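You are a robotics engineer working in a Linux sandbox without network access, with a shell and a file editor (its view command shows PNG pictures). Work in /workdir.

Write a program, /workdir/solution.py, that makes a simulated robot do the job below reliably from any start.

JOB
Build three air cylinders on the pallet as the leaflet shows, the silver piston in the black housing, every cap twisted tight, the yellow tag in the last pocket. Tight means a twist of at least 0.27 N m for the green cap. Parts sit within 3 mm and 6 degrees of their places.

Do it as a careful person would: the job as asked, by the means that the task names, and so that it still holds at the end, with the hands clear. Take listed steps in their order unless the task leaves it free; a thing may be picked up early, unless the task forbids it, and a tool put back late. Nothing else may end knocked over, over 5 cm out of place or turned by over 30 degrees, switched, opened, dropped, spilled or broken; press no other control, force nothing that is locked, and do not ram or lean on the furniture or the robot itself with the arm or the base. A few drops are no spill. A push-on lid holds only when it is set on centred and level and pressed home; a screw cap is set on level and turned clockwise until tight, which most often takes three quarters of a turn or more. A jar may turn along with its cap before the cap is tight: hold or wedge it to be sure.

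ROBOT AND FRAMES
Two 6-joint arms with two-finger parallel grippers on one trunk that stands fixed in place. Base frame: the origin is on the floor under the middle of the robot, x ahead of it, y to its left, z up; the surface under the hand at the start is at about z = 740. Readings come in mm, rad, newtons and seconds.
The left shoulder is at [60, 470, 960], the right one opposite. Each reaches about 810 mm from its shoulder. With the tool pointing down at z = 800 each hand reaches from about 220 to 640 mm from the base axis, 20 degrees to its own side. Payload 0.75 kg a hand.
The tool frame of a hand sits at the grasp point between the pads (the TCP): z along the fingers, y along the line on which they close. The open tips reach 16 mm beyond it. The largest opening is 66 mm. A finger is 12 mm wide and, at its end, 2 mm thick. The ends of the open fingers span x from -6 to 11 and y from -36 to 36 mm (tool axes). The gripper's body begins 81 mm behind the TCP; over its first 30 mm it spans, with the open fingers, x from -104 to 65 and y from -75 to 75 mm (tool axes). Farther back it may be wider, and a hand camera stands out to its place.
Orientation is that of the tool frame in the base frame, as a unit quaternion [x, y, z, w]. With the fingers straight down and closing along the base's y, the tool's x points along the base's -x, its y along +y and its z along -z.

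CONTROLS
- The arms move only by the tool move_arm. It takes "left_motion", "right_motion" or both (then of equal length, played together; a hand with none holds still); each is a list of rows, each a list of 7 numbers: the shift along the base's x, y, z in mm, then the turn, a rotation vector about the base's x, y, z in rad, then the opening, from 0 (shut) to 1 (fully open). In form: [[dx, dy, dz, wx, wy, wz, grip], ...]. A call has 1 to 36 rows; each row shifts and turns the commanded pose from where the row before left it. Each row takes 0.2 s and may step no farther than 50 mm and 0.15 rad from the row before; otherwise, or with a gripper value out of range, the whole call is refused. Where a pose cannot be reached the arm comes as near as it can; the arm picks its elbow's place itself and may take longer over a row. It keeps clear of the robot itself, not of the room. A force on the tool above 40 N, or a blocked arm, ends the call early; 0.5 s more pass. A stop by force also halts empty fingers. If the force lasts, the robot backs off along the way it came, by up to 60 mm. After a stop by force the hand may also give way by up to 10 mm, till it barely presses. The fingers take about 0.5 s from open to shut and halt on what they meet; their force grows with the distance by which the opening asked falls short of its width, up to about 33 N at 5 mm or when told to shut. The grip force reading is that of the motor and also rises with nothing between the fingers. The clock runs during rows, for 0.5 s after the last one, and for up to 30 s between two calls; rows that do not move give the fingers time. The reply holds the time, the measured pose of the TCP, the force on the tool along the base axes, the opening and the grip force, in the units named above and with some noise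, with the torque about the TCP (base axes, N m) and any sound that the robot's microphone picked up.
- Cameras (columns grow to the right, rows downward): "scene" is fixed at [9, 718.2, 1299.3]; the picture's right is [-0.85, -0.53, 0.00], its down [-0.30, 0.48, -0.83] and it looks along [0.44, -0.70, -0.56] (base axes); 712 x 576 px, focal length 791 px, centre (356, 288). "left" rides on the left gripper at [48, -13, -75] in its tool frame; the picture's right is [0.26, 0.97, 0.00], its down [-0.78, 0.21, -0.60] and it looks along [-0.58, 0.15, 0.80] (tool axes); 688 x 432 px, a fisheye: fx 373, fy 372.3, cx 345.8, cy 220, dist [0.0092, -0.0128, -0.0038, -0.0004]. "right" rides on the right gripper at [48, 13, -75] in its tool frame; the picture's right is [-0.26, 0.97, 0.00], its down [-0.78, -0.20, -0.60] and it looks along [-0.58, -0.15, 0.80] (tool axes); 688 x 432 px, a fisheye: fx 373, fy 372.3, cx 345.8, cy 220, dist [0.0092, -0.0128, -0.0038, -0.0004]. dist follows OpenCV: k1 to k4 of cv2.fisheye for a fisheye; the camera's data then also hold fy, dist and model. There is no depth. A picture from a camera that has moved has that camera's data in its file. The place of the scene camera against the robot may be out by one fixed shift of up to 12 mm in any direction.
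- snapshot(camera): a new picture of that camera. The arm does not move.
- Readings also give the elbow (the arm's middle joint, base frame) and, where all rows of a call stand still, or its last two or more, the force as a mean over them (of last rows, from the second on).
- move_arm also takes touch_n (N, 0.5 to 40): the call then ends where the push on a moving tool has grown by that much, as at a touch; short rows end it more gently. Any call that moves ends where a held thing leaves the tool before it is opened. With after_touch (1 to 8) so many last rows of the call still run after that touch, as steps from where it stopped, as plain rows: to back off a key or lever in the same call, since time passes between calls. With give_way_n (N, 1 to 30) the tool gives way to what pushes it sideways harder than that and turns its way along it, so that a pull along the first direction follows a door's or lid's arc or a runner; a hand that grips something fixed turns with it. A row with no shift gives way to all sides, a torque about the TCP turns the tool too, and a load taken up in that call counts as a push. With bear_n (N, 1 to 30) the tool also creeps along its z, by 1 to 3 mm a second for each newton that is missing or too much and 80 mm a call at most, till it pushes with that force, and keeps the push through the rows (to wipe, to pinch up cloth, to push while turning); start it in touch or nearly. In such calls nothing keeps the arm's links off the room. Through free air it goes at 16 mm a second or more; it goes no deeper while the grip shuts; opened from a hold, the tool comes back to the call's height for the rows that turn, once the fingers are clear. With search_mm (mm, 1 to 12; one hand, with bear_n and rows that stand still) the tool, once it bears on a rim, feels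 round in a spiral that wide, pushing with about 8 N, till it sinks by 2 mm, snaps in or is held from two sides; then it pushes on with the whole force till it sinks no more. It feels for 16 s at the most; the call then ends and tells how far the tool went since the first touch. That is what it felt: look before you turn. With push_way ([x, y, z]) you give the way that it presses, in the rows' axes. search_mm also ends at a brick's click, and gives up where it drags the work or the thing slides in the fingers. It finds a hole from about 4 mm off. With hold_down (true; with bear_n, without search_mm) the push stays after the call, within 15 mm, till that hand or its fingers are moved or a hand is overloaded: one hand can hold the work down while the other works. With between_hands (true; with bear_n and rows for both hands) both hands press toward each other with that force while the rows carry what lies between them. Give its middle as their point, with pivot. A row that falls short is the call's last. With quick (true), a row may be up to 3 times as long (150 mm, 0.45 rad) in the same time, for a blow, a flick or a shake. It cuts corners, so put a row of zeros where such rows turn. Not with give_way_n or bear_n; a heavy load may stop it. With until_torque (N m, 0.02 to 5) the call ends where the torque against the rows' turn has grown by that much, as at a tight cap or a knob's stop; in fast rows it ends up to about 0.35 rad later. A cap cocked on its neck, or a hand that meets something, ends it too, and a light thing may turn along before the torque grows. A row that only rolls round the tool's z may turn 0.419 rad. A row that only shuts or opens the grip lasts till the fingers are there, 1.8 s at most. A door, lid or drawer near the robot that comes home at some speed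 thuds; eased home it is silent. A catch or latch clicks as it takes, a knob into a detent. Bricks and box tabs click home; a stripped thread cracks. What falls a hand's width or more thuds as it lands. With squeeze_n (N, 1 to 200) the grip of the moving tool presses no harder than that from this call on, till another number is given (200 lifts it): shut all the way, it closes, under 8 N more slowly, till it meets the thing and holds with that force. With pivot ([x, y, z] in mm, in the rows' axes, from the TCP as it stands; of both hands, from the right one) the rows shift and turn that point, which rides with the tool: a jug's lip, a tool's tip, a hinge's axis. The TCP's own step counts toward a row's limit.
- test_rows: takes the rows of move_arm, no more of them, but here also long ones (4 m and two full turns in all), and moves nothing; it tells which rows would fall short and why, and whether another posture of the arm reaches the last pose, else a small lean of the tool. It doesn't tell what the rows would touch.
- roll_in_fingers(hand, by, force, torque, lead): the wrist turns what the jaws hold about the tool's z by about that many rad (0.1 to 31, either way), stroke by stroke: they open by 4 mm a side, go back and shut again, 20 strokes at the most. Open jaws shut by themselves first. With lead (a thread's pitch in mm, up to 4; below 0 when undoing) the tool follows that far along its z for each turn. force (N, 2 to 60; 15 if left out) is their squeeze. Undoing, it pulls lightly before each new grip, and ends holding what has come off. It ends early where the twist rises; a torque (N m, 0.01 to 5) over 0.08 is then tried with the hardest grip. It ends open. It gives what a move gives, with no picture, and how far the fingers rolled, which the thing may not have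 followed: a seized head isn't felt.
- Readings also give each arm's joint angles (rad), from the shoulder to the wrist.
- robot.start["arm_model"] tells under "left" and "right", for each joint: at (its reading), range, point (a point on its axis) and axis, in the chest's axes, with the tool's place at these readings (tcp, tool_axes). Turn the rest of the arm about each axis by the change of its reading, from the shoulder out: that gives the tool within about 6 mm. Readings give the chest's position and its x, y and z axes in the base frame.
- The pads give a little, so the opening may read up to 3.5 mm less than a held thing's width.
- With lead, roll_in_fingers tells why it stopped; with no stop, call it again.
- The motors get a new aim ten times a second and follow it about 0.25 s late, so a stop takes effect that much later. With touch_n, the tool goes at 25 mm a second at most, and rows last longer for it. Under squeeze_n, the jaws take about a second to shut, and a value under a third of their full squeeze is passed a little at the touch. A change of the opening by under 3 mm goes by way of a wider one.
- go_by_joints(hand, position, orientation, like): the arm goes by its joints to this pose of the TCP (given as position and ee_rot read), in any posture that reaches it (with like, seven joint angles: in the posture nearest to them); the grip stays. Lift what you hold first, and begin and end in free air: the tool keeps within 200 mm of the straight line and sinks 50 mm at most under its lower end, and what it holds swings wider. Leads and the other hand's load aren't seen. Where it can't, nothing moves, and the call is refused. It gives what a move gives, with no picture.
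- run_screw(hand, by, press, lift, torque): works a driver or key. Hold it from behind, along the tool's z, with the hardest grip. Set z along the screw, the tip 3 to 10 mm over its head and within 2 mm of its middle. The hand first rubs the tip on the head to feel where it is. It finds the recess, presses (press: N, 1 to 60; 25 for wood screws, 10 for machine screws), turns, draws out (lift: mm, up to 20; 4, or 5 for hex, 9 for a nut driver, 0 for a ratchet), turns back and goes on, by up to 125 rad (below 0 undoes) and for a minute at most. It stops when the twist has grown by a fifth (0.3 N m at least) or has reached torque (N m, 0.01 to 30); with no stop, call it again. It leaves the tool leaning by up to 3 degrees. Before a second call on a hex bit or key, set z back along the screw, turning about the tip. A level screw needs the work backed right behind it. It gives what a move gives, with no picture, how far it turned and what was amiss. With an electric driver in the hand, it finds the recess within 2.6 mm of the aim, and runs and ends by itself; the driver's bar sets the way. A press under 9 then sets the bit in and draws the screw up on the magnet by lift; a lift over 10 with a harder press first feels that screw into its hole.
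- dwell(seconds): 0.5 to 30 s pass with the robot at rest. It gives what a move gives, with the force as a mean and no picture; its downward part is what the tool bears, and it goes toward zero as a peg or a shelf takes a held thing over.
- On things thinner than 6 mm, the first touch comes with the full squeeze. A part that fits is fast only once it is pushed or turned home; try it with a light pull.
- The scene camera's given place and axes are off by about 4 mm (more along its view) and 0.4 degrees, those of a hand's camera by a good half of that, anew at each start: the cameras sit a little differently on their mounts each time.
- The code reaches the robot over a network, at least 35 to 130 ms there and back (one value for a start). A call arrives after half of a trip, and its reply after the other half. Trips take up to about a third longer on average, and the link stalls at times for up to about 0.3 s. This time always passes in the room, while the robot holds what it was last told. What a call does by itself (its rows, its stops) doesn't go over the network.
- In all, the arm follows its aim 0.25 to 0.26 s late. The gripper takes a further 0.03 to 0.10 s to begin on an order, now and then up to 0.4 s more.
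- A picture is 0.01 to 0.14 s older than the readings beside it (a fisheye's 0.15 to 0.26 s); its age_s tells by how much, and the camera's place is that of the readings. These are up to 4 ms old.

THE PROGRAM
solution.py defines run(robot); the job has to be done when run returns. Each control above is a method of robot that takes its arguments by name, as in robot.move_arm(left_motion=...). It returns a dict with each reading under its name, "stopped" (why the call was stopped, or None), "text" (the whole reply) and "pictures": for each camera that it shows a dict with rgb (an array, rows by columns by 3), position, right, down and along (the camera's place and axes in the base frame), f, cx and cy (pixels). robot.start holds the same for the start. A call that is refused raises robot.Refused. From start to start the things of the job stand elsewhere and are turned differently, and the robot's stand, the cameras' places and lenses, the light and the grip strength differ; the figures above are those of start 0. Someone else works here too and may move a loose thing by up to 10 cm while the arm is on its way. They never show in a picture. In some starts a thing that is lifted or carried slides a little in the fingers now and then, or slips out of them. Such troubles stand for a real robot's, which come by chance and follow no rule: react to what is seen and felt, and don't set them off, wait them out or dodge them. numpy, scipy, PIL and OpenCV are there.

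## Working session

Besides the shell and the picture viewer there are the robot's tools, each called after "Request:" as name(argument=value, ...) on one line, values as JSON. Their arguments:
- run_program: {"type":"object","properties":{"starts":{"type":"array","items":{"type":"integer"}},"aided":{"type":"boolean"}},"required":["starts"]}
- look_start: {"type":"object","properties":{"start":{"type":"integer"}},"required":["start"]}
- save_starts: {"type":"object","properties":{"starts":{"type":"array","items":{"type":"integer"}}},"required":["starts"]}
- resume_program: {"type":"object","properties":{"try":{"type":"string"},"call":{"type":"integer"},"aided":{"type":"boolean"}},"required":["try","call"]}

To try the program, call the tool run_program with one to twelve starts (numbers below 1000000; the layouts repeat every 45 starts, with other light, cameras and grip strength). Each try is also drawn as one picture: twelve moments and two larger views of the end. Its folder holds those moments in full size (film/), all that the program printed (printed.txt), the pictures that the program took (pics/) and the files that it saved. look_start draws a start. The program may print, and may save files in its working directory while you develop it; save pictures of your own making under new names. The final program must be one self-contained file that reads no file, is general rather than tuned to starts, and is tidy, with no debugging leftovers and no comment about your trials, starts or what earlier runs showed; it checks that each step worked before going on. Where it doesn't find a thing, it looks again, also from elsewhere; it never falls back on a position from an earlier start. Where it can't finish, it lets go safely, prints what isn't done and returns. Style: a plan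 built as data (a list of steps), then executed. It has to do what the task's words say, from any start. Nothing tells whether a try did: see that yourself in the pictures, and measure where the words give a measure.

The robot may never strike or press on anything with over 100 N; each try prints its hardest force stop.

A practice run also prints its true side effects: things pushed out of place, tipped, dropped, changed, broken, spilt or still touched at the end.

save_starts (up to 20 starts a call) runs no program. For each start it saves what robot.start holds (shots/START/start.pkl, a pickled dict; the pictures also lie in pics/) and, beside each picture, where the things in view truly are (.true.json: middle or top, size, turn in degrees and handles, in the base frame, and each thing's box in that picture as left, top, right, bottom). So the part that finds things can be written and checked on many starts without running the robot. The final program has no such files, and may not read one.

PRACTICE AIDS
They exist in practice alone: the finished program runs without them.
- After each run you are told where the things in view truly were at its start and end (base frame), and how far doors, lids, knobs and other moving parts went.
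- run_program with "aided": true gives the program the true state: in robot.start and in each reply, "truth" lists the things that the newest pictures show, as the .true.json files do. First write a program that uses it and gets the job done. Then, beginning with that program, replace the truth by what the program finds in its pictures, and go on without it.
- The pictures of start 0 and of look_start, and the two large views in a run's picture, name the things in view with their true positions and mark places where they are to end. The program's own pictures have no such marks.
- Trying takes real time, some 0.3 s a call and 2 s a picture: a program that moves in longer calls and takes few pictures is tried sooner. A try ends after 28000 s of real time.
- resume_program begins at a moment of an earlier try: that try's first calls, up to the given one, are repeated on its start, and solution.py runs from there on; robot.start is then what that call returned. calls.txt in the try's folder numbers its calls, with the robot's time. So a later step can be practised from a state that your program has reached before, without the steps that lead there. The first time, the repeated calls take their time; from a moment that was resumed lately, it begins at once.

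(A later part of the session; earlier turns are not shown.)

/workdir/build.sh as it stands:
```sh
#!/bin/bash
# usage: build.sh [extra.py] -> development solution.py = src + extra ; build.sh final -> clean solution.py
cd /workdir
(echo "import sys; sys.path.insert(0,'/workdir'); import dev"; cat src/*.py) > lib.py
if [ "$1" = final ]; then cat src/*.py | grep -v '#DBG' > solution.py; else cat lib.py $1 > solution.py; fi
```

```bash
cd /workdir && cat src/i_planner.py src/j_handling.py
```

```text
# ---------------------------------------------------------------------------- choosing how to move a part

LEANS, LYING_LEANS = np.arange(-20, 41, 10) * DEG, np.arange(-40, 51, 10) * DEG
HEADINGS = np.arange(0, 360, 15) * DEG
FINE_LEANS, FINE_HEADINGS = np.arange(-25, 56, 5) * DEG, np.arange(0, 360, 5) * DEG
GAP = 9.0  # by how much the open fingers are wider than the part
DETOUR = 6.0  # the cost of setting a part down on the way
RIM = PALLET_TOP - POCKET_DEPTH + HOUSING_HEIGHT


def pinch_point(lean):
    """The point of the tips that meets the axis of a standing part: toward their lower corner if they lean."""
    return TIP + [3.5 * np.clip(lean / (30 * DEG), -1, 1), 0, 0]


def tool_at(point, heading, lean):
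    axes = tool_axes(heading, lean)
    return pose(point - axes @ pinch_point(lean), axes)


def lowest_tip(tool):
    return carry(tool, FINGER_BODY[:4])[:, 2].min()


@dataclass
class Grasp:
    """A pose of a hand round a part. Its cost is at least that of the arm's posture, and more for want of room."""
    bench: Bench
    blocks: np.ndarray
    arm: Arm
    tool: np.ndarray
    width: float
    entry: float = 0.0  # how far the tips come down beside the part
    extra: float = 0.0

    @property
    def lean(self):
        return heading_and_lean(self.tool)[1]

    def least(self):
        strain = self.arm.strain(self.tool)
        if strain > 25:
            return np.inf
        failures = sum(self.resembles(other) for other in self.bench.failures)
        return strain + self.extra + (self.lean / (28 * DEG)) ** 2 + 4 * failures

    def resembles(self, other):
        twist = twist_between(self.tool, other.tool)
        return other.arm is self.arm and norm(twist[:3]) < 25 and norm(twist[3:]) < 25 * DEG

    def drift(self):
        """Where the hand is, as seen from this pose, when the tips pass the part's top on their way down."""
        return self.arm.hover(self.tool, self.entry)[:3, 3] - self.tool[:3, 3]

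    @property
    def opening(self):
        return min(self.width + GAP + 2 * abs(self.drift @ self.tool[:3, 1]), MAX_OPENING)

    def cost(self):
        tools = [self.tool, shifted(self.tool, self.drift)] if self.entry else [self.tool]
        room = min(self.bench.clearance(self.arm, tool, self.opening, self.blocks) for tool in tools)
        return self.least + (max(7 - room, 0) / 2) ** 2 + 30 * max(0.5 - room, 0) if room > -4 else np.inf


@dataclass
class Move:
    """A part is taken, and put into its pocket or, if there is a spot, down on the table."""
    pick: Grasp = None
    put: Grasp = None
    spot: np.ndarray = None
    extra: float = 0.0

    @property
    def least(self):
        return self.pick.least + self.put.least + self.extra if self.pick else np.inf

    @property
    def cost(self):
        return self.pick.cost + self.put.cost + self.extra if self.pick else np.inf


def cheapest(options):
    best = Move()
    for option in sorted(options, key=lambda option: option.least):
        if option.least >= best.cost:
            break
        if option.cost < best.cost:
            best = option
    return best


def possible(grasps):
    """Those of the grasps that can be made, the easiest first."""
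    return sorted((grasp for grasp in grasps if grasp.least < np.inf and grasp.cost < np.inf), key=lambda grasp: grasp.cost)


class Planner:
    """Finds the easiest next move on a part's way to its pocket."""

    def __init__(self, bench, part, pocket):
        self.bench, self.part, self.pocket, self.kind = bench, part, pocket, part.kind
        self.blocks = bench.blocks(but=[part, pocket] if part.level > PALLET_TOP else [part])
        foot = bench.pocket(pocket) + UP * (self.kind.seat + self.kind.drop)
        self.in_pocket = self.standing_grasps(foot, 0, bench.blocks(but=[part, pocket]))

    def standing_grasps(self, foot, entry, blocks, leans=LEANS, headings=HEADINGS):
        """For each arm and lean, the grasps at all headings."""
        point = foot + UP * (self.kind.height - self.kind.grip_depth)
        return [[Grasp(self.bench, blocks, arm, tool_at(point, heading, lean), self.kind.width, entry)
                 for heading in headings] for arm in self.bench.arms for lean in leans]

    def lying_grasps(self, frame, level, leans, grips):
        """The grasps on the lying part, with the tips down on what it lies on."""
        along = np.arctan2(frame[1, 2], frame[0, 2])
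        for (height, width, askew), heading, lean in itertools.product(grips, (along, along + np.pi), leans):
            axes = tool_axes(heading + askew, lean)
            tool = pose(carry(frame, UP * height) - axes @ TIP, axes)
            tool = shifted(tool, axes[:, 2] * (lowest_tip(tool) - level - 0.5) / np.cos(lean))
            for arm in self.bench.arms:
                yield Grasp(self.bench, self.blocks, arm, tool, width, 2 * self.kind.radius)

    @staticmethod
    def pairings(picks, puts, turns=range(len(HEADINGS))):
        """The picks and puts by the same arm at the same lean, their headings one of these steps apart."""
        return [Move(pick, put_row[(k + step) % len(put_row)]) for pick_row, put_row in zip(picks, puts)
                for k, pick in enumerate(pick_row) if pick.least < np.inf for step in turns]

    @staticmethod
    def from_present_posture(picks):
        """The picks, each dearer by how far the hand has to turn for it."""
        return [replace(pick, extra=min(1.0, norm(pick.tool[:3, :3] - pick.arm.read[:3, :3]).max() / (30 * DEG)))
                for pick in picks]

    def spots(self):
        """Free spots on the table, each with the grasps there and the cost of going on from it."""
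        spots = self.bench.free_spots(self.part)
        tables = [self.standing_grasps(spot, self.kind.grip_depth, self.blocks) for spot in spots]
        return sorted(((spot, table, DETOUR + cheapest(self.pairings(table, self.in_pocket)).cost)
                       for spot, table in zip(spots, tables)), key=lambda row: row[2])

    def next_move(self, detours=True):
        if not self.part.upright:
            return self.move_lying() if detours else Move()
        picks = self.standing_grasps(self.part.frame[:3, 3], self.kind.grip_depth, self.blocks)
        picks = [self.from_present_posture(row) for row in picks]
        turns = range(len(HEADINGS))
        if self.kind is CAP:
            first = round((self.bench.gaps(self.pocket) - yaw_of(self.part.frame)) / HEADINGS[1])
            turns = range(first, first + len(HEADINGS), len(HEADINGS) // 3)
        moves = [cheapest(self.pairings(picks, self.in_pocket, turns))]
        if detours and moves[0].cost > DETOUR + 3 and self.kind is not CYLINDER:
            moves += [replace(cheapest(self.pairings(picks, table)), spot=spot, extra=onward)
                      for spot, table, onward in self.spots]
            if cheapest(moves).cost > DETOUR + 10:
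                picks = sum(self.standing_grasps(self.part.frame[:3, 3], self.kind.grip_depth, self.blocks,
                                                 FINE_LEANS, FINE_HEADINGS), [])
                for pick in possible(self.from_present_posture(picks))[:4]:
                    moves += [move for move, _ in self.set_downs(pick, pick.lean, 0)]
        return cheapest(moves)

    def set_downs(self, pick, lean, extra):
        """The moves that set the part down at the best spots with this lean, each with the part's frame there."""
        held = inverse(pick.tool) @ self.part.frame
        for (spot, _, onward), heading in itertools.product(self.spots[:5], HEADINGS[::2]):
            frame = self.kind.resting(tool_axes(heading, lean) @ held[:3, :3], spot, TABLE)
            put = Grasp(self.bench, self.blocks, pick.arm, frame @ inverse(held), pick.width)
            if lowest_tip(put.tool) > TABLE - 1:
                yield Move(pick, put, spot, onward + extra), frame

    def way_out(self, load):
        """The easiest move that sets down the part, which this load holds, as it now sits in the fingers."""
        self.part.frame = load.frame
        pick = Grasp(self.bench, self.blocks, load.arm, load.arm.tool, load.width)
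        return min((move for move, _ in self.set_downs(pick, pick.lean, 0)),
                   key=lambda move: move.put.cost + min(move.extra, 50))

    def move_lying(self):
        """Stands the part up or, where there is no room to take it steeply enough, lays it down elsewhere."""
        kind = self.kind
        picks = possible(self.from_present_posture(
            self.lying_grasps(self.part.frame, self.part.level, LYING_LEANS, kind.lying_grips)))
        moves = []
        for pick, lean in itertools.product(picks, LYING_LEANS):
            tilt = kind.off_upright(tool_axes(0, lean) @ pick.tool[:3, :3].T @ self.part.frame[:3, :3])
            if tilt < kind.rights_itself and pick.width == kind.width:
                moves += [move for move, _ in self.set_downs(pick, lean, (tilt / (15 * DEG)) ** 2)]
        for pick in picks[:2]:
            if cheapest(moves).cost > pick.cost + 3 * DETOUR + 4:
                for move, frame in self.set_downs(pick, pick.lean, DETOUR + 5):
                    steep = [grasp for grasp in self.lying_grasps(frame, TABLE, LYING_LEANS[-1:], kind.lying_grips[:1])
                             if kind.off_upright(tool_axes(0, LYING_LEANS[0]) @ grasp.tool[:3, :3].T @ frame[:3, :3]) < np.pi / 2]
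                    moves.append(replace(move, extra=move.extra + cheapest(steep).cost))
        return cheapest(moves)


# ---------------------------------------------------------------------------- handling a part

def backed_off(tool, distance=30.0):
    """The pose drawn back along the fingers by this distance at least, and till they are above all parts."""
    return tool @ pose([0, 0, -max(distance, (LOOKOUT_HEIGHT - lowest_tip(tool)) / -tool[2, 2])])


def with_marks(view, frame):
    """A cap's frame, turned so that its x points at one of its marks."""
    yaw, clear = turn_of_marks(view, frame, 15, CAP_HEIGHT, 4)
    dev.log('  marks %.0f %.2f' % (yaw / DEG, clear))  #DBG
    return frame @ pose([0, 0, 0], rot_z(yaw - yaw_of(frame))) if clear > 0.3 else frame


def without(view, kind, frame):
    """The view with what this part covers marked as hidden."""
    view = copy.copy(view)
    view.hide(carry(frame, np.concatenate([ring(radius, height) for radius, height in kind.profile])), 4)
    return view


@dataclass
class Load:
    """A part in a hand, with its frame in the tool's."""
    arm: Arm
    part: Part
    held: np.ndarray
    width: float

    @property
    def frame(self):
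        return self.arm.tool @ self.held

    def upright_at(self, foot, tool, yaw=None):
        """The pose, turned much like this one, at which the part stands upright with its foot there."""
        axes = turn(np.cross(tool[:3, :3] @ self.held[:3, 2], UP)) @ tool[:3, :3]
        if yaw is not None:
            axes = rot_z(wrap(yaw - yaw_of(axes @ self.held[:3, :3]), THIRD)) @ axes
        return pose(foot - axes @ self.held[:3, 3], axes)

    @property
    def is_held(self):
        return self.width - 3.5 < self.arm.opening < self.width + 2

    def feel(self):
        if not self.is_held:
            raise Setback(f"the {self.arm.name} hand does not hold the {self.part.kind.name}")

    def see(self, view, rests_on=None):
        """Corrects where the part sits in the fingers. A small part's distance is best told by what it rests on."""
        self.feel()
        kind, frame = self.part.kind, self.frame
        if rests_on is not None:
            ray = frame[:3, 3] - view.eye
            frame = shifted(frame, ray / ray[2] * np.clip(rests_on - frame[2, 3], -2.5, 2.5))
        dev.keep('held', view, kind=kind.name, frame=frame)  #DBG
        fit = refit(view, kind, frame, 1.2, 0.2 if kind.drop else 1.0, 0.025, (8, 5, 3, 2.5))
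        dev.log('  held', kind.name, fit.matched, fit.shown, twist_between(self.held, inverse(self.arm.tool) @ fit.frame) * [1, 1, 1, 57, 57, 57], (inverse(self.arm.tool) @ fit.frame)[:3, 3])  #DBG
        self.held = inverse(self.arm.tool) @ (with_marks(view, fit.frame) if kind is CAP else fit.frame)


class Handler:
    """Takes parts up, sets them down and puts them into their places."""

    def __init__(self, bench):
        self.bench = bench
        self.load = None

    def sight(self, view, part):
        """Finds the part in a close view, near where it is thought to be. Returns whether it is there."""
        kind, places = part.kind, [part.middle]
        dev.keep('sight', view, kind=kind.name, frame=part.frame, level=part.level)  #DBG
        if kind is SPRING:
            places = likely_places([view], kind, part.level, norm(MAP - part.middle[:2]) < 18, 2)
        score, frame = max((best_frame([view], kind, [kind.resting(axes, place, part.level) for axes in kind.attitudes()],
                                       4 if kind is SPRING else 13) for place in places),
                           key=lambda result: result[0], default=(0, None))
        dev.log(' sight', kind.name, '%.2f' % score, frame is not None and (kind.middle(frame), kind.middle(frame) - part.middle, round(tilt_of(frame) / DEG)), dev.near(part.middle))  #DBG
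        if score > kind.least_score:
            part.frame, part.score = frame, max(part.score, score)
            return self.refine(view, part, 2.0)
        return False

    @staticmethod
    def refine(view, part, doubt):
        fit = refit(view, part.kind, part.frame, doubt, 0.2 if part.kind.drop else doubt, 0.003, (6, 4, 3, 2.5))
        dev.log('  refine', fit.matched, fit.shown, twist_between(part.frame, fit.frame) * [1, 1, 1, 57, 57, 57], part.kind.middle(fit.frame))  #DBG
        part.frame = with_marks(view, fit.frame) if part.kind is CAP else fit.frame
        return fit.share > 0.35

    def approach(self, planner):
        """Brings a hand over the part and looks, till what it sees bears the planned move out. None if the part is gone."""
        move, part = planner.next_move(), planner.part
        for _ in range(4):
            if move.cost == np.inf:
                raise Setback(f"there is no way to take the {part.kind.name}")
            dev.log(dev.n(), 'plan', part.kind.name, '%.1f' % move.cost, move.pick.arm.name, np.array(heading_and_lean(move.pick.tool) + heading_and_lean(move.put.tool)) / DEG, move.spot)  #DBG
            arm, lookout = move.pick.arm, backed_off(move.pick.tool)
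            arm.want_opening(MAX_OPENING)
            self.bench.travel(arm, lookout)
            if not self.sight(self.bench.look(arm), part):
                return None
            move = planner.next_move()
            if move.cost < np.inf and move.pick.arm is arm and norm(twist_between(lookout, move.pick.tool)[3:]) < 18 * DEG:
                return move
        raise Setback(f"the {part.kind.name} looks different from each side")

    def pick(self, part, grasp):
        arm, seen = grasp.arm, part.middle
        arm.want_opening(grasp.opening)
        arm.move(arm.hover(grasp.tool, grasp.entry + 8), step=15, rest=1)
        if not self.refine(self.bench.look(arm), part, 1.0):
            raise Setback(f"the {part.kind.name} is no longer under the hand")
        point = pinch_point(grasp.lean)
        target = carry(grasp.tool, point) + part.middle - seen
        arm.line_up(point, target, 0.7)
        path = arm.sink(point, target[2] - 3.5 * (not part.upright))
        arm.drive(arm.course(path), path[-1])
        arm.relax()
        dev.log(dev.n(), ' pick error', carry(arm.tool, point) - target, 'opening %.1f' % arm.opening)  #DBG
        if part.upright and abs(carry(arm.tool, point) - target)[2] > (1.3 if part.kind is CAP else 2.5):
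            arm.line_up(point, target, 1.0, by=ELBOW, tries=4)
            arm.relax()
            dev.log(dev.n(), ' pick error', carry(arm.tool, point) - target)  #DBG
        arm.set_opening(0)
        held = inverse(arm.tool) @ part.frame
        held[1, 3] -= part.kind.middle(held)[1]
        dev.log(dev.n(), ' shut %.1f' % arm.opening, held[:3, 3])  #DBG
        self.load = Load(arm, part, held, grasp.width)
        if not self.load.is_held:
            self.bench.failures.append(grasp)
            self.let_go(grasp.opening)
            raise Setback(f"the fingers did not close on the {part.kind.name}")
        self.bench.loose.remove(part)
        arm.move(shifted(arm.tool, 14 * UP), step=5, trust=0)

    def let_go(self, opening):
        """Opens the fingers and draws them back to where the camera sees the part."""
        arm, self.load = self.load.arm, None
        arm.relax()
        arm.set_opening(opening)
        tool = arm.tool
        arm.move(shifted(tool, 16 * UP), step=6)
        arm.want_opening(opening)
        arm.move(backed_off(tool, 35))
        arm.set_opening(MAX_OPENING)
        return arm

    def set_down(self, put, spot):
        load, kind = self.load, self.load.part.kind
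        self.bench.travel(load.arm, backed_off(put.tool))
        load.see(self.bench.look(load.arm))
        axes = put.tool[:3, :3] @ load.held[:3, :3]
        tool = kind.resting(axes, spot, TABLE) @ inverse(load.held)
        load.arm.move(shifted(tool, 8 * UP), step=15)
        load.arm.move(shifted(tool, -3 * UP), step=3, trust=0)
        dev.log(dev.n(), ' set down', twist_between(tool, load.arm.tool)[:3], 'tilt %.0f' % (tilt_of(load.frame) / DEG), load.arm.force)  #DBG
        stands = kind.off_upright(axes) < 45 * DEG
        load.part.frame = kind.resting(rot_z(yaw_of(axes)) if stands else axes, spot, TABLE)
        load.part.level = TABLE
        self.bench.loose.append(load.part)
        self.let_go(min(2 * kind.radius + GAP + 4, MAX_OPENING))

    def see_pocket(self, view, pocket):
        """The middle of the pocket, or that of the housing in it, at the level of the pallet's top."""
        self.bench.calibration.loosen_pallet(0.5, 0.3 * DEG)
        dev.keep('pocket', view, pocket=pocket, pallet=self.bench.pallet, filled={k: [x.name for x in v] for k, v in self.bench.filled.items()})  #DBG
        seen = self.bench.see_pallet(view)
        expected, doubt = pose(self.bench.pocket(pocket)), 0.4 if seen else 2.0
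        reaches = (3, 2.5) if seen else (9, 6, 4, 3, 2.5)
        if self.bench.filled[pocket]:
            fit = refit(view, self.bench.filled[pocket][0], shifted(expected, -POCKET_DEPTH * UP), doubt + 0.5, doubt, 0.003,
                        (5, *reaches) if seen else reaches)
            fit.frame = shifted(fit.frame, POCKET_DEPTH * UP)
        else:
            fit = fit_outline([view], lambda eye: circle(POCKET_RADIUS, 0, LIGHT, count=80), expected,
                              spread(doubt, doubt, doubt, 0.003, 0.003, 0.001), reaches)
        dev.log('  pocket', seen and (seen.matched, seen.shown), fit.matched, fit.shown, fit.frame[:3, 3] - expected[:3, 3], self.bench.calibration.state[:3] * [1, 1, 57.3])  #DBG
        if fit.matched < 15 and not seen:
            raise Setback(f"the {pocket} pocket is not to be seen")
        return fit.frame[:3, 3]

    def insert(self, put, pocket):
        """Lowers the load into its place and lets go. Returns the arm that did it."""
        load, arm, kind = self.load, self.load.arm, self.load.part.kind
        yaw = self.bench.gaps(pocket) if kind is CAP else None
        mouth = self.bench.pocket(pocket) + UP * kind.mouth
        for attempt in range(5):
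            lookout = load.upright_at(mouth, put.tool, yaw) @ pose([-10 - 8 * (kind is CAP), 0, -42])
            touching = attempt > 0 and kind.drop > 0
            if attempt == 0:
                self.bench.travel(arm, lookout)
            elif not touching:
                arm.move(shifted(arm.tool, 12 * UP), lookout, step=10, rest=1)
            view = self.bench.look(arm)
            bare = without(view, kind, load.frame)
            mouth = self.see_pocket(bare, pocket) + UP * kind.mouth
            view.camera = bare.camera
            load.see(view, mouth[2] if touching else None)
            if self.push_in(load.upright_at(mouth, put.tool, yaw), mouth):
                if kind is CAP and dev.variant('lock'):  #DBG
                    self.lock(mouth)  #DBG
                return self.let_go(put.opening)
        self.bench.failures.append(put)
        raise Setback(f"the {kind.name} does not go in")

    def push_in(self, tool, mouth):
        """Takes the load's foot to the mouth and down from there. Returns whether it has gone in."""
        load, arm, kind, foot = self.load, self.load.arm, self.load.part.kind, self.load.held[:3, 3]
        rim = mouth[2] - kind.mouth + RIM - PALLET_TOP
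        depth = kind.mouth - kind.seat
        if kind.mouth:
            depth = min(depth, lowest_tip(tool) - rim + 0.5 * bool(kind.drop), 9)
        enough = mouth[2] - (3.5 if kind.drop else depth - 1.6)
        if load.frame[2, 3] < mouth[2] + 3:
            arm.move(shifted(arm.tool, 8 * UP), step=4, trust=0)
        arm.move(arm.hover(tool, 8), step=10)
        lined = arm.line_up(foot, mouth + 0.8 * UP, 0.4)
        dev.log('  lined', lined, (lambda q: arm.place_of(q, foot) - mouth)(arm.sink(foot, mouth[2])[-1]))  #DBG
        path = arm.sink(foot, mouth[2] - 4, step=3)
        arm.drive(arm.course(path), path[-1], trust=0)
        dev.log('  sunk', load.frame[:3, 3] - mouth, arm.force)  #DBG
        end = shifted(arm.tool, mouth - load.frame[:3, 3] - UP * (depth + 2.5 * (not kind.drop)))
        if kind.drop or mouth[2] - load.frame[2, 3] < depth:
            arm.move(pose([*arm.tool[:2, 3], end[2, 3]], arm.tool[:3, :3]) if kind.drop else end, step=2.5, trust=0)
        dev.log(dev.n(), ' pushed', kind.name, 'depth %.1f' % depth, load.frame[:3, 3] - mouth, arm.force, 'tips %.1f' % (lowest_tip(arm.tool) - rim), 'lean %.0f' % (heading_and_lean(tool)[1] / DEG))  #DBG
        if not kind.drop and load.frame[2, 3] > enough:
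            why = arm.feel_for_opening()
            dev.log(dev.n(), ' searched', load.frame[:3, 3] - mouth, arm.force, why)  #DBG
            dev.peek(arm); dev.log('    ', dev.near(load.frame[:3, 3], 30))  #DBG
        load.feel()
        if load.frame[2, 3] > enough:
            return False
        if kind.drop and lowest_tip(arm.tool) < rim - 1:
            arm.move(shifted(arm.tool, UP * (rim + 1 - lowest_tip(arm.tool))), step=2, trust=0)
        return True

    def lock(self, mouth):
        """Turns the cap that has just been set on, pressing lightly, till its lugs are under the ledges."""
        arm = self.load.arm
        start = shifted(arm.tool, -2.5 * UP)
        arm.move(*[spun(start, self.load.frame[:3, 3], -angle * DEG) for angle in range(0, 46, 5)], trust=0)
        dev.log(dev.n(), ' locked', self.load.frame[:3, 3] - mouth, arm.force, arm.moment)  #DBG
```

```bash
cd /workdir && cat src/k_twist.py src/l_job.py; cat lg.sh sub.py
```

```text
# ---------------------------------------------------------------------------- tightening a cap

MEETING = np.array([340.0, 50.0, 900.0])  # where one hand holds a cylinder's foot for the other, y to its own side
SIDE_GRIP = np.array([TIP[0], 0.0, 11.0])
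SIDE_GRIP_HEIGHT, RIM_GRIP_DEPTH = 6.0, 2.6


class Twister:
    """Tightens the cap of a lifted cylinder: the other hand holds the housing, which would turn along in its pocket."""

    def __init__(self, handler, housing):
        self.bench, self.load, self.housing = handler.bench, handler.load, housing
        self.arm, self.helper = self.load.arm, self.load.arm.other

    def present(self):
        """Holds the cylinder out in the middle, the hand leaning away from the helper's side."""
        foot = MEETING * [1, self.arm.side, 1]
        lean = heading_and_lean(self.arm.tool)[1]
        headings = self.arm.bearing(foot) + np.arange(-45, 46, 15) * DEG
        tools = [self.load.upright_at(foot, pose(foot, tool_axes(heading, lean))) for heading in headings]
        self.carrying = min(tools, key=lambda tool: self.arm.strain(tool) + tool[1, 2] * self.arm.side)
        self.bench.travel(self.arm, self.carrying)
        self.load.see(self.bench.look(self.arm))

    def hold_housing(self):
        helper, axes = self.helper, tool_axes(self.arm.side * 97 * DEG, 90 * DEG)
        frame = self.load.frame

        def tool(back):
            return pose(carry(frame, UP * SIDE_GRIP_HEIGHT) - axes @ (SIDE_GRIP + [0, 0, back]), axes)

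        helper.want_opening(62)
        self.bench.travel(helper, tool(80), rest=0, alone=False)
        for back, doubt, reaches in ((50, 5, (22, 15, 10, 6, 4, 3)), (25, 1.5, (8, 5, 3, 2.5))):
            helper.move(tool(back), step=10, rest=1)
            fit = refit(self.bench.look(helper), self.housing, frame, doubt, doubt, 0.015, reaches)
            dev.log(dev.n(), ' side', fit.matched, fit.shown, twist_between(frame, fit.frame) * [1, 1, 1, 57, 57, 57])  #DBG
            if fit.share < 0.4:
                raise Setback(f"the {helper.name} hand does not make out the housing")
            frame = fit.frame
        helper.move(tool(0), step=7)
        target = carry(tool(0), SIDE_GRIP)
        dev.log(dev.n(), ' side error', carry(helper.tool, SIDE_GRIP) - target)  #DBG
        helper.line_up(SIDE_GRIP, target, 1.2, by=ELBOW, tries=4)
        helper.relax()
        dev.log(dev.n(), ' side error', carry(helper.tool, SIDE_GRIP) - target)  #DBG
        helper.set_opening(0)
        Load(helper, self.load.part, frame, self.load.width).feel()

    def see_cylinder(self, frame, doubt):
        view = self.bench.look(self.arm)
        fit = refit(view, CYLINDER, frame, doubt, doubt, 0.01, (12, 8, 5, 3, 2.5))
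        dev.log(dev.n(), ' cylinder', fit.matched, fit.shown, twist_between(frame, fit.frame) * [1, 1, 1, 57, 57, 57], dev.near(fit.frame[:3, 3], 40))  #DBG
        if fit.share < 0.5:
            raise Setback("the cap is not to be seen")
        return fit.frame

    def take_again(self, axes, depth, tolerance):
        """Lets go of the cylinder that the helper holds, and takes it anew by these axes, this far under its top."""
        arm, frame = self.arm, self.load.frame
        point = pinch_point(heading_and_lean(axes)[1])
        arm.relax()
        arm.set_opening(52)
        arm.move(shifted(arm.tool, UP * (frame[2, 3] + CYLINDER_HEIGHT + 7 - lowest_tip(arm.tool))), step=5)
        arm.move(pose(carry(frame, UP * (CYLINDER_HEIGHT + 10)) - axes @ point, axes), rest=1)
        frame = self.see_cylinder(frame, 2.5)
        target = carry(frame, UP * (CYLINDER_HEIGHT - depth))
        arm.move(pose(target - axes @ point, axes), step=4)
        for _ in range(3):
            arm.line_up(point, target, 0.7 * tolerance, by=ELBOW, tries=5)
            arm.relax()
            frame = self.see_cylinder(frame, 1.0)
            target = carry(frame, UP * (CYLINDER_HEIGHT - depth))
            dev.log(dev.n(), ' regrip error', carry(arm.tool, point) - target)  #DBG
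            if abs(carry(arm.tool, point) - target).max() < tolerance:
                break
        arm.set_opening(0)
        self.load.held = inverse(arm.tool) @ frame
        self.load.held[1, 3] -= carry(inverse(arm.tool), target)[1]
        self.load.feel()

    def twist(self):
        arm, axis = self.arm, pose(TIP)
        if dev.variant('press'): arm.send([shifted(arm.command, -dev.variant('press') * UP)], rest=1)  #DBG
        dev.peek(arm); dev.log('    ', dev.theta(self.load.frame[:3, 3]))  #DBG
        for k in range(28):
            arm.send([arm.command @ axis @ pose([0, 0, 0], rot_z(4 * DEG)) @ inverse(axis)])
            lag = (arm.backward(arm.command) - arm.backward(arm.read))[5]
            torque = -(arm.moment - np.cross(arm.read[:3, :3] @ TIP / 1000, arm.force)) @ arm.read[:3, 2]
            dev.log(dev.n(), 'tw h %.1f lag %.3f pinch %.2f Fz %.1f helper %.2f w %.1f' % (heading_and_lean(arm.read)[0] / DEG, lag, torque, arm.force[2], self.helper.moment[2], arm.opening), dev.sound())  #DBG
            if k % 4 == 3: dev.peek(arm); dev.log('    ', dev.theta(self.load.frame[:3, 3]))  #DBG
            if torque > dev.variant('torque'):
                break
        dev.peek(arm); dev.log('    ', dev.theta(self.load.frame[:3, 3]))  #DBG

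    def release_housing(self):
        self.helper.relax()
        self.helper.set_opening(62)
        self.helper.move(self.helper.tool @ pose([0, 0, -80]), step=10)
        self.bench.park(self.helper)

    def tighten(self):
        self.present()
        self.hold_housing()
        frame = self.load.frame
        axes = tool_axes(self.arm.bearing(frame[:3, 3]) + 60 * DEG, 0)
        self.take_again(turn(np.cross(UP, frame[:3, 2])) @ axes, RIM_GRIP_DEPTH, 1.0)
        self.twist()
        self.take_again(self.carrying[:3, :3], CYLINDER.grip_depth - 1, 2.0)
        self.release_housing()


# ---------------------------------------------------------------------------- the job

@dataclass(frozen=True)
class Step:
    action: str
    kind: Kind
    pocket: str

    def __str__(self):
        return f"{self.action} the {self.kind.name} ({self.pocket} pocket)"


CYLINDERS = {"back left": (RED_HOUSING, BLACK_PISTON, SPRING),
             "back right": (BLACK_HOUSING, SILVER_PISTON, SPRING),
             "front right": (SILVER_HOUSING, BLACK_PISTON, SPRING)}
PLAN = ([Step("fit", kinds[layer], pocket) for layer in range(3) for pocket, kinds in CYLINDERS.items()]
        + [step for pocket in CYLINDERS for step in (Step("fit", CAP, pocket), Step("tighten", CYLINDER, pocket))]
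        + [Step("fit", TAG, "front left")])
TRIES = 4


class Builder:
    """Carries out the steps of the plan and checks each."""

    def __init__(self, robot):
        self.bench = Bench(robot, [step.kind for step in PLAN if step.action == "fit"])
        self.handler = Handler(self.bench)

    def choose(self, kind, pocket):
        """The planner for that loose part of this kind which is the easiest to fit."""
        planners = [Planner(self.bench, part, pocket) for part in self.bench.loose if part.kind is kind]
        return min(planners, key=lambda planner: planner.next_move(detours=False).cost, default=None)

    def fit(self, kind, pocket, on_the_way=None):
        bench, handler = self.bench, self.handler
        planner = self.choose(kind, pocket)
        for _ in range(6):
            move = planner and handler.approach(planner)
            if move is None:
                bench.look_again(kind, planner and planner.part)
                planner = self.choose(kind, pocket)
                continue
            handler.pick(planner.part, move.pick)
            if move.spot is not None:
                handler.set_down(move.put, move.spot)
                planner = Planner(bench, planner.part, pocket)
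                continue
            if on_the_way:
                on_the_way()
            self.check(handler.insert(move.put, pocket), kind, pocket)
            bench.wanted.remove(kind)
            bench.filled[pocket].append(kind)
            return
        raise Setback(f"the {kind.name} does not come within reach")

    def tighten(self, kind, pocket):
        """Lifts the cylinder out, tightens its cap between both hands and puts it back."""
        bench = self.bench
        if bench.filled[pocket]:
            bench.filled[pocket] = []
            bench.wanted.append(kind)
            bench.loose.append(Part(kind, pose(bench.pocket(pocket) + kind.seat * UP), PALLET_TOP + kind.seat))
        self.fit(kind, pocket, lambda: Twister(self.handler, CYLINDERS[pocket][0]).tighten())

    def check(self, arm, kind, pocket):
        """Looks whether the part that has just been let go sits in its place; if need be, from straight above too."""
        bench = self.bench
        if bench.sits(bench.look(arm), kind, pocket):
            return
        bench.travel(arm, bench.overhead(arm, pocket))
        if not bench.sits(bench.look(arm), kind, pocket):
            bench.loose.append(Part(kind, pose(bench.pocket(pocket) + kind.mouth * UP), PALLET_TOP + kind.mouth))
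            raise Setback(f"the {kind.name} does not sit in its place")

    def recover(self, pocket):
        """Sets down what is still held, or looks where it has fallen."""
        bench, load = self.bench, self.handler.load
        if load and load.is_held:
            move = Planner(bench, load.part, pocket).way_out(load)
            self.handler.set_down(move.put, move.spot)
        elif load:
            self.handler.load = None
            bench.travel(load.arm, load.arm.raised(load.arm.tool, TRAVEL_HEIGHT))
            bench.look_again(load.part.kind, None)

    def carry_out(self, step):
        """Tries the step till it has worked, a few times at the most. Returns whether it has."""
        dev.log('=====', step, dev.clock())  #DBG
        for attempt in range(TRIES + 1):
            try:
                self.recover(step.pocket)
                if attempt < TRIES:
                    getattr(self, step.action)(step.kind, step.pocket)
                    return True
            except Setback as reason:
                print(f"{step}: {reason}")
                dev.log(dev.n(), 'SETBACK', reason)  #DBG
        return False


def run(robot):
    robot = dev.start(robot)  #DBG
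    builder = Builder(robot)
    builder.bench.survey()
    left = list(PLAN)
    while left and builder.carry_out(left[0]):
        left.pop(0)
    for arm in builder.bench.arms:
        builder.bench.park(arm)
    for step in left:
        print("not done:", step)
    dev.log('GAVE UP' if left else 'done', dev.clock())  #DBG
#!/bin/bash
# lg.sh run pattern [lines]: the log from the first line that matches
awk -v p="$2" '$0~p{f=1} f' runs/$1/log.txt | sed -e 's/array(//g; s/np.float64//g; s/  */ /g; s/\[ /[/g; s/ \]/]/g; s/bronze //g' | cut -c1-${W:-170} | head -${3:-1000}
def sub(f,a,b):
    f='/workdir/src/'+f; s=open(f).read(); assert s.count(a)==1,(f,a,s.count(a)); open(f,'w').write(s.replace(a,b))
def between(f,a,b,new):
    """replaces from the start of a up to the start of b"""
    f='/workdir/src/'+f; s=open(f).read(); assert s.count(a)==1,(f,a,s.count(a)); i=s.index(a); j=s.index(b,i+1) if b else len(s); open(f,'w').write(s[:i]+new+s[j:])
```

```bash
cd /workdir && ./build.sh && python -c "import ast;ast.parse(open('solution.py').read())" && ls tickets | tail -3; ls replay.txt 2>/dev/null; ls runs | tail -5; df -h /workdir | tail -1
```

```text
k15_0
k15_1
k15_2
032_start2
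032_start6
033_start11
033_start2
034_start2
/dev/vda        252G  4.1G   78G   5% /
```

Request:
run_program(starts=[2,11,6,9], aided=true)

```text
start 2: the program ran to its end; ended at 1713 s after 1099 calls; force stops 0; side effects: none; picture: runs/035_start2/film.png
truly, at the start (base frame, mm): assembly pallet middle [425.0, 19.0, 757.0], turned -18.0 degrees; red housing middle [264.0, 2.0, 752.0], turned -120.0 degrees; black piston middle [277.0, -186.0, 750.0], turned 125.0 degrees; bronze spring middle [305.0, -137.0, 762.0], turned -84.0 degrees; black housing middle [243.0, -71.0, 752.0], turned -82.0 degrees; silver piston middle [324.0, -106.0, 750.0], turned 20.0 degrees; bronze spring middle [457.0, -198.0, 748.0], turned -18.0 degrees; silver housing middle [409.0, 240.0, 752.0], turned 172.0 degrees; black piston middle [266.0, 108.0, 750.0], turned -23.0 degrees; bronze spring middle [273.0, 69.0, 748.0], turned 26.0 degrees; yellow data tag middle [204.0, 130.0, 749.0], turned -96.0 degrees; green cap middle [323.0, 158.0, 765.0], turned -91.0 degrees; green cap middle [395.0, 157.0, 765.0], turned -91.0 degrees; green cap middle [467.0, 155.0, 765.0], turned -91.0 degrees; piston holder middle [340.0, -145.0, 750.0], turned -90.0 degrees; cap holder middle [395.0, 157.0, 752.0], turned -91.0 degrees
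truly, at the end (base frame, mm): assembly pallet middle [427.0, 13.0, 757.0], turned -20.0 degrees; red housing middle [383.0, 66.0, 783.0], turned -124.0 degrees; black housing middle [494.0, 25.0, 783.0], turned 4.0 degrees; silver housing middle [196.0, 466.0, 760.0], turned -145.0 degrees; yellow data tag middle [204.0, 130.0, 749.0], turned -96.0 degrees; green cap middle [189.0, 477.0, 760.0], turned 35.0 degrees; green cap middle [383.0, 66.0, 796.0], turned -127.0 degrees; green cap middle [494.0, 25.0, 796.0], turned 124.0 degrees; red t-shirt middle [433.0, 368.0, 764.0]; piston holder middle [340.0, -145.0, 750.0], turned -90.0 degrees; cap holder middle [395.0, 157.0, 752.0], turned -91.0 degrees; white breadboard middle [510.0, -673.0, 746.0], turned -90.0 degrees
fit the green cap (front right pocket): the green cap does not sit in its place
tighten the cylinder (front right pocket): the right hand does not hold the cylinder
tighten the cylinder (front right pocket): the cylinder does not come within reach
tighten the cylinder (front right pocket): the cylinder does not come within reach
tighten the cylinder (front right pocket): the cylinder does not come within reach
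not done: tighten the cylinder (front right pocket)
not done: fit the yellow tag (front left pocket)

start 11: the program ran to its end; ended at 693 s after 413 calls; force stops 0; side effects: none; picture: runs/035_start11/film.png
truly, at the start (base frame, mm): assembly pallet middle [430.0, 10.0, 757.0], turned -90.0 degrees; red housing middle [329.0, -8.0, 752.0], turned 13.0 degrees; black piston middle [387.0, -200.0, 750.0], turned 124.0 degrees; bronze spring middle [541.0, 112.0, 748.0], turned 105.0 degrees; black housing middle [229.0, -65.0, 752.0], turned -88.0 degrees; silver piston middle [456.0, -130.0, 764.0], turned 48.0 degrees; bronze spring middle [562.0, -35.0, 748.0], turned 103.0 degrees; silver housing middle [265.0, 58.0, 752.0], turned -74.0 degrees; black piston middle [525.0, -48.0, 750.0], turned -96.0 degrees; bronze spring middle [306.0, 112.0, 748.0], turned 174.0 degrees; yellow data tag middle [253.0, 171.0, 749.0], turned -92.0 degrees; green cap middle [329.0, 176.0, 765.0], turned -86.0 degrees; green cap middle [401.0, 181.0, 765.0], turned -86.0 degrees; green cap middle [473.0, 187.0, 765.0], turned -86.0 degrees; cap holder middle [401.0, 181.0, 752.0], turned -86.0 degrees; red t-shirt middle [483.0, 368.0, 764.0]
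truly, at the end (base frame, mm): assembly pallet middle [438.0, 4.0, 757.0], turned -95.0 degrees; red housing middle [477.0, 61.0, 783.0], turned 155.0 degrees; black housing middle [468.0, -57.0, 783.0], turned 88.0 degrees; silver housing middle [399.0, -52.0, 783.0], turned -71.0 degrees; yellow data tag middle [253.0, 171.0, 749.0], turned -92.0 degrees; green cap middle [297.0, 0.0, 744.0], turned -53.0 degrees; green cap middle [401.0, 181.0, 765.0], turned -86.0 degrees; green cap middle [477.0, 61.0, 796.0], turned -118.0 degrees; red t-shirt middle [483.0, 368.0, 764.0]; cap holder middle [401.0, 181.0, 752.0], turned -86.0 degrees; piston holder middle [406.0, -139.0, 750.0], turned -92.0 degrees
fit the green cap (back left pocket): the green cap does not sit in its place
fit the green cap (back left pocket): the green cap does not sit in its place
fit the green cap (back left pocket): the back left pocket is not to be seen
fit the green cap (back left pocket): the back left pocket is not to be seen
not done: fit the green cap (back left pocket)
not done: tighten the cylinder (back left pocket)
not done: fit the green cap (back right pocket)
not done: tighten the cylinder (back right pocket)
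not done: fit the green cap (front right pocket)
not done: tighten the cylinder (front right pocket)
not done: fit the yellow tag (front left pocket)

start 6: the program ran to its end; ended at 852 s after 422 calls; force stops 0; side effects: none; picture: runs/035_start6/film.png
truly, at the start (base frame, mm): assembly pallet middle [474.0, -2.0, 757.0], turned 141.0 degrees; red housing middle [302.0, 65.0, 752.0], turned 179.0 degrees; black piston middle [297.0, -190.0, 764.0], turned -13.0 degrees; bronze spring middle [566.0, -133.0, 748.0], turned -162.0 degrees; black housing middle [291.0, -64.0, 752.0], turned -1.0 degrees; silver piston middle [386.0, -205.0, 750.0], turned 31.0 degrees; bronze spring middle [544.0, 124.0, 748.0], turned 14.0 degrees; silver housing middle [412.0, 250.0, 752.0], turned -12.0 degrees; black piston middle [478.0, -187.0, 764.0], turned 116.0 degrees; bronze spring middle [370.0, -168.0, 762.0], turned -128.0 degrees; yellow data tag middle [330.0, 245.0, 749.0], turned -114.0 degrees; green cap middle [328.0, 159.0, 765.0], turned -91.0 degrees; green cap middle [400.0, 158.0, 765.0], turned -91.0 degrees; green cap middle [472.0, 156.0, 765.0], turned -91.0 degrees; cap holder middle [400.0, 158.0, 752.0], turned -91.0 degrees; piston holder middle [389.0, -172.0, 750.0], turned -90.0 degrees
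truly, at the end (base frame, mm): assembly pallet middle [474.0, -2.0, 757.0], turned 141.0 degrees; red housing middle [498.0, -68.0, 783.0], turned 9.0 degrees; black piston middle [297.0, -190.0, 764.0], turned -13.0 degrees; bronze spring middle [566.0, -133.0, 748.0], turned -162.0 degrees; silver piston middle [386.0, -205.0, 750.0], turned 31.0 degrees; bronze spring middle [544.0, 124.0, 748.0], turned 14.0 degrees; silver housing middle [449.0, 63.0, 783.0], turned 154.0 degrees; bronze spring middle [370.0, -168.0, 762.0], turned -128.0 degrees; yellow data tag middle [330.0, 245.0, 749.0], turned -114.0 degrees; green cap middle [328.0, 159.0, 765.0], turned -91.0 degrees; green cap middle [400.0, 158.0, 765.0], turned -91.0 degrees; green cap middle [472.0, 156.0, 765.0], turned -91.0 degrees; red t-shirt middle [483.0, 368.0, 764.0]; piston holder middle [389.0, -172.0, 750.0], turned -90.0 degrees; cap holder middle [400.0, 158.0, 752.0], turned -91.0 degrees
fit the red housing (back left pocket): the red housing is no longer under the hand
fit the silver piston (back right pocket): the fingers did not close on the silver piston
fit the silver piston (back right pocket): the silver piston looks different from each side
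fit the silver piston (back right pocket): there is no way to take the silver piston
fit the silver piston (back right pocket): there is no way to take the silver piston
not done: fit the silver piston (back right pocket)
not done: fit the black piston (front right pocket)
not done: fit the spring (back left pocket)
not done: fit the spring (back right pocket)
not done: fit the spring (front right pocket)
not done: fit the green cap (back left pocket)
not done: tighten the cylinder (back left pocket)
not done: fit the green cap (back right pocket)
not done: tighten the cylinder (back right pocket)
not done: fit the green cap (front right pocket)
not done: tighten the cylinder (front right pocket)
not done: fit the yellow tag (front left pocket)

start 9: the program ran to its end; ended at 1714 s after 1052 calls; force stops 0; side effects: none; picture: runs/035_start9/film.png
truly, at the start (base frame, mm): assembly pallet middle [503.0, 27.0, 757.0], turned -94.0 degrees; red housing middle [370.0, 48.0, 752.0], turned 30.0 degrees; black piston middle [515.0, -168.0, 764.0], turned -118.0 degrees; bronze spring middle [342.0, 174.0, 748.0], turned 171.0 degrees; black housing middle [308.0, -67.0, 752.0], turned 83.0 degrees; silver piston middle [371.0, -187.0, 750.0], turned -127.0 degrees; bronze spring middle [550.0, -151.0, 762.0], turned -177.0 degrees; silver housing middle [287.0, 100.0, 752.0], turned -74.0 degrees; black piston middle [424.0, -213.0, 750.0], turned 8.0 degrees; bronze spring middle [569.0, -95.0, 748.0], turned 119.0 degrees; yellow data tag middle [281.0, 201.0, 749.0], turned -109.0 degrees; green cap middle [431.0, 183.0, 765.0], turned -90.0 degrees; green cap middle [503.0, 182.0, 765.0], turned -90.0 degrees; green cap middle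 [575.0, 182.0, 765.0], turned -90.0 degrees; piston holder middle [440.0, -145.0, 750.0], turned -90.0 degrees; cap holder middle [503.0, 182.0, 752.0], turned -90.0 degrees
truly, at the end (base frame, mm): assembly pallet middle [501.0, 27.0, 757.0], turned -93.0 degrees; red housing middle [540.0, 83.0, 783.0], turned -9.0 degrees; black housing middle [533.0, -34.0, 783.0], turned 125.0 degrees; silver piston middle [533.0, -33.0, 784.0], turned -21.0 degrees; bronze spring middle [464.0, -32.0, 786.0], turned -114.0 degrees; silver housing middle [463.0, -31.0, 783.0], turned -73.0 degrees; black piston middle [464.0, -31.0, 784.0], turned -62.0 degrees; bronze spring middle [533.0, -34.0, 786.0], turned 91.0 degrees; yellow data tag middle [281.0, 201.0, 749.0], turned -109.0 degrees; green cap middle [431.0, 183.0, 765.0], turned -90.0 degrees; green cap middle [503.0, 182.0, 765.0], turned -90.0 degrees; green cap middle [540.0, 83.0, 796.0], turned -157.0 degrees; red t-shirt middle [533.0, 368.0, 764.0]; piston holder middle [440.0, -145.0, 750.0], turned -90.0 degrees; cap holder middle [503.0, 182.0, 752.0], turned -90.0 degrees
fit the spring (back right pocket): the spring does not go in
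fit the green cap (back right pocket): the green cap does not come within reach
fit the green cap (back right pocket): the green cap does not come within reach
fit the green cap (back right pocket): the green cap does not come within reach
fit the green cap (back right pocket): the green cap does not come within reach
not done: fit the green cap (back right pocket)
not done: tighten the cylinder (back right pocket)
not done: fit the green cap (front right pocket)
not done: tighten the cylinder (front right pocket)
not done: fit the yellow tag (front left pocket)
```

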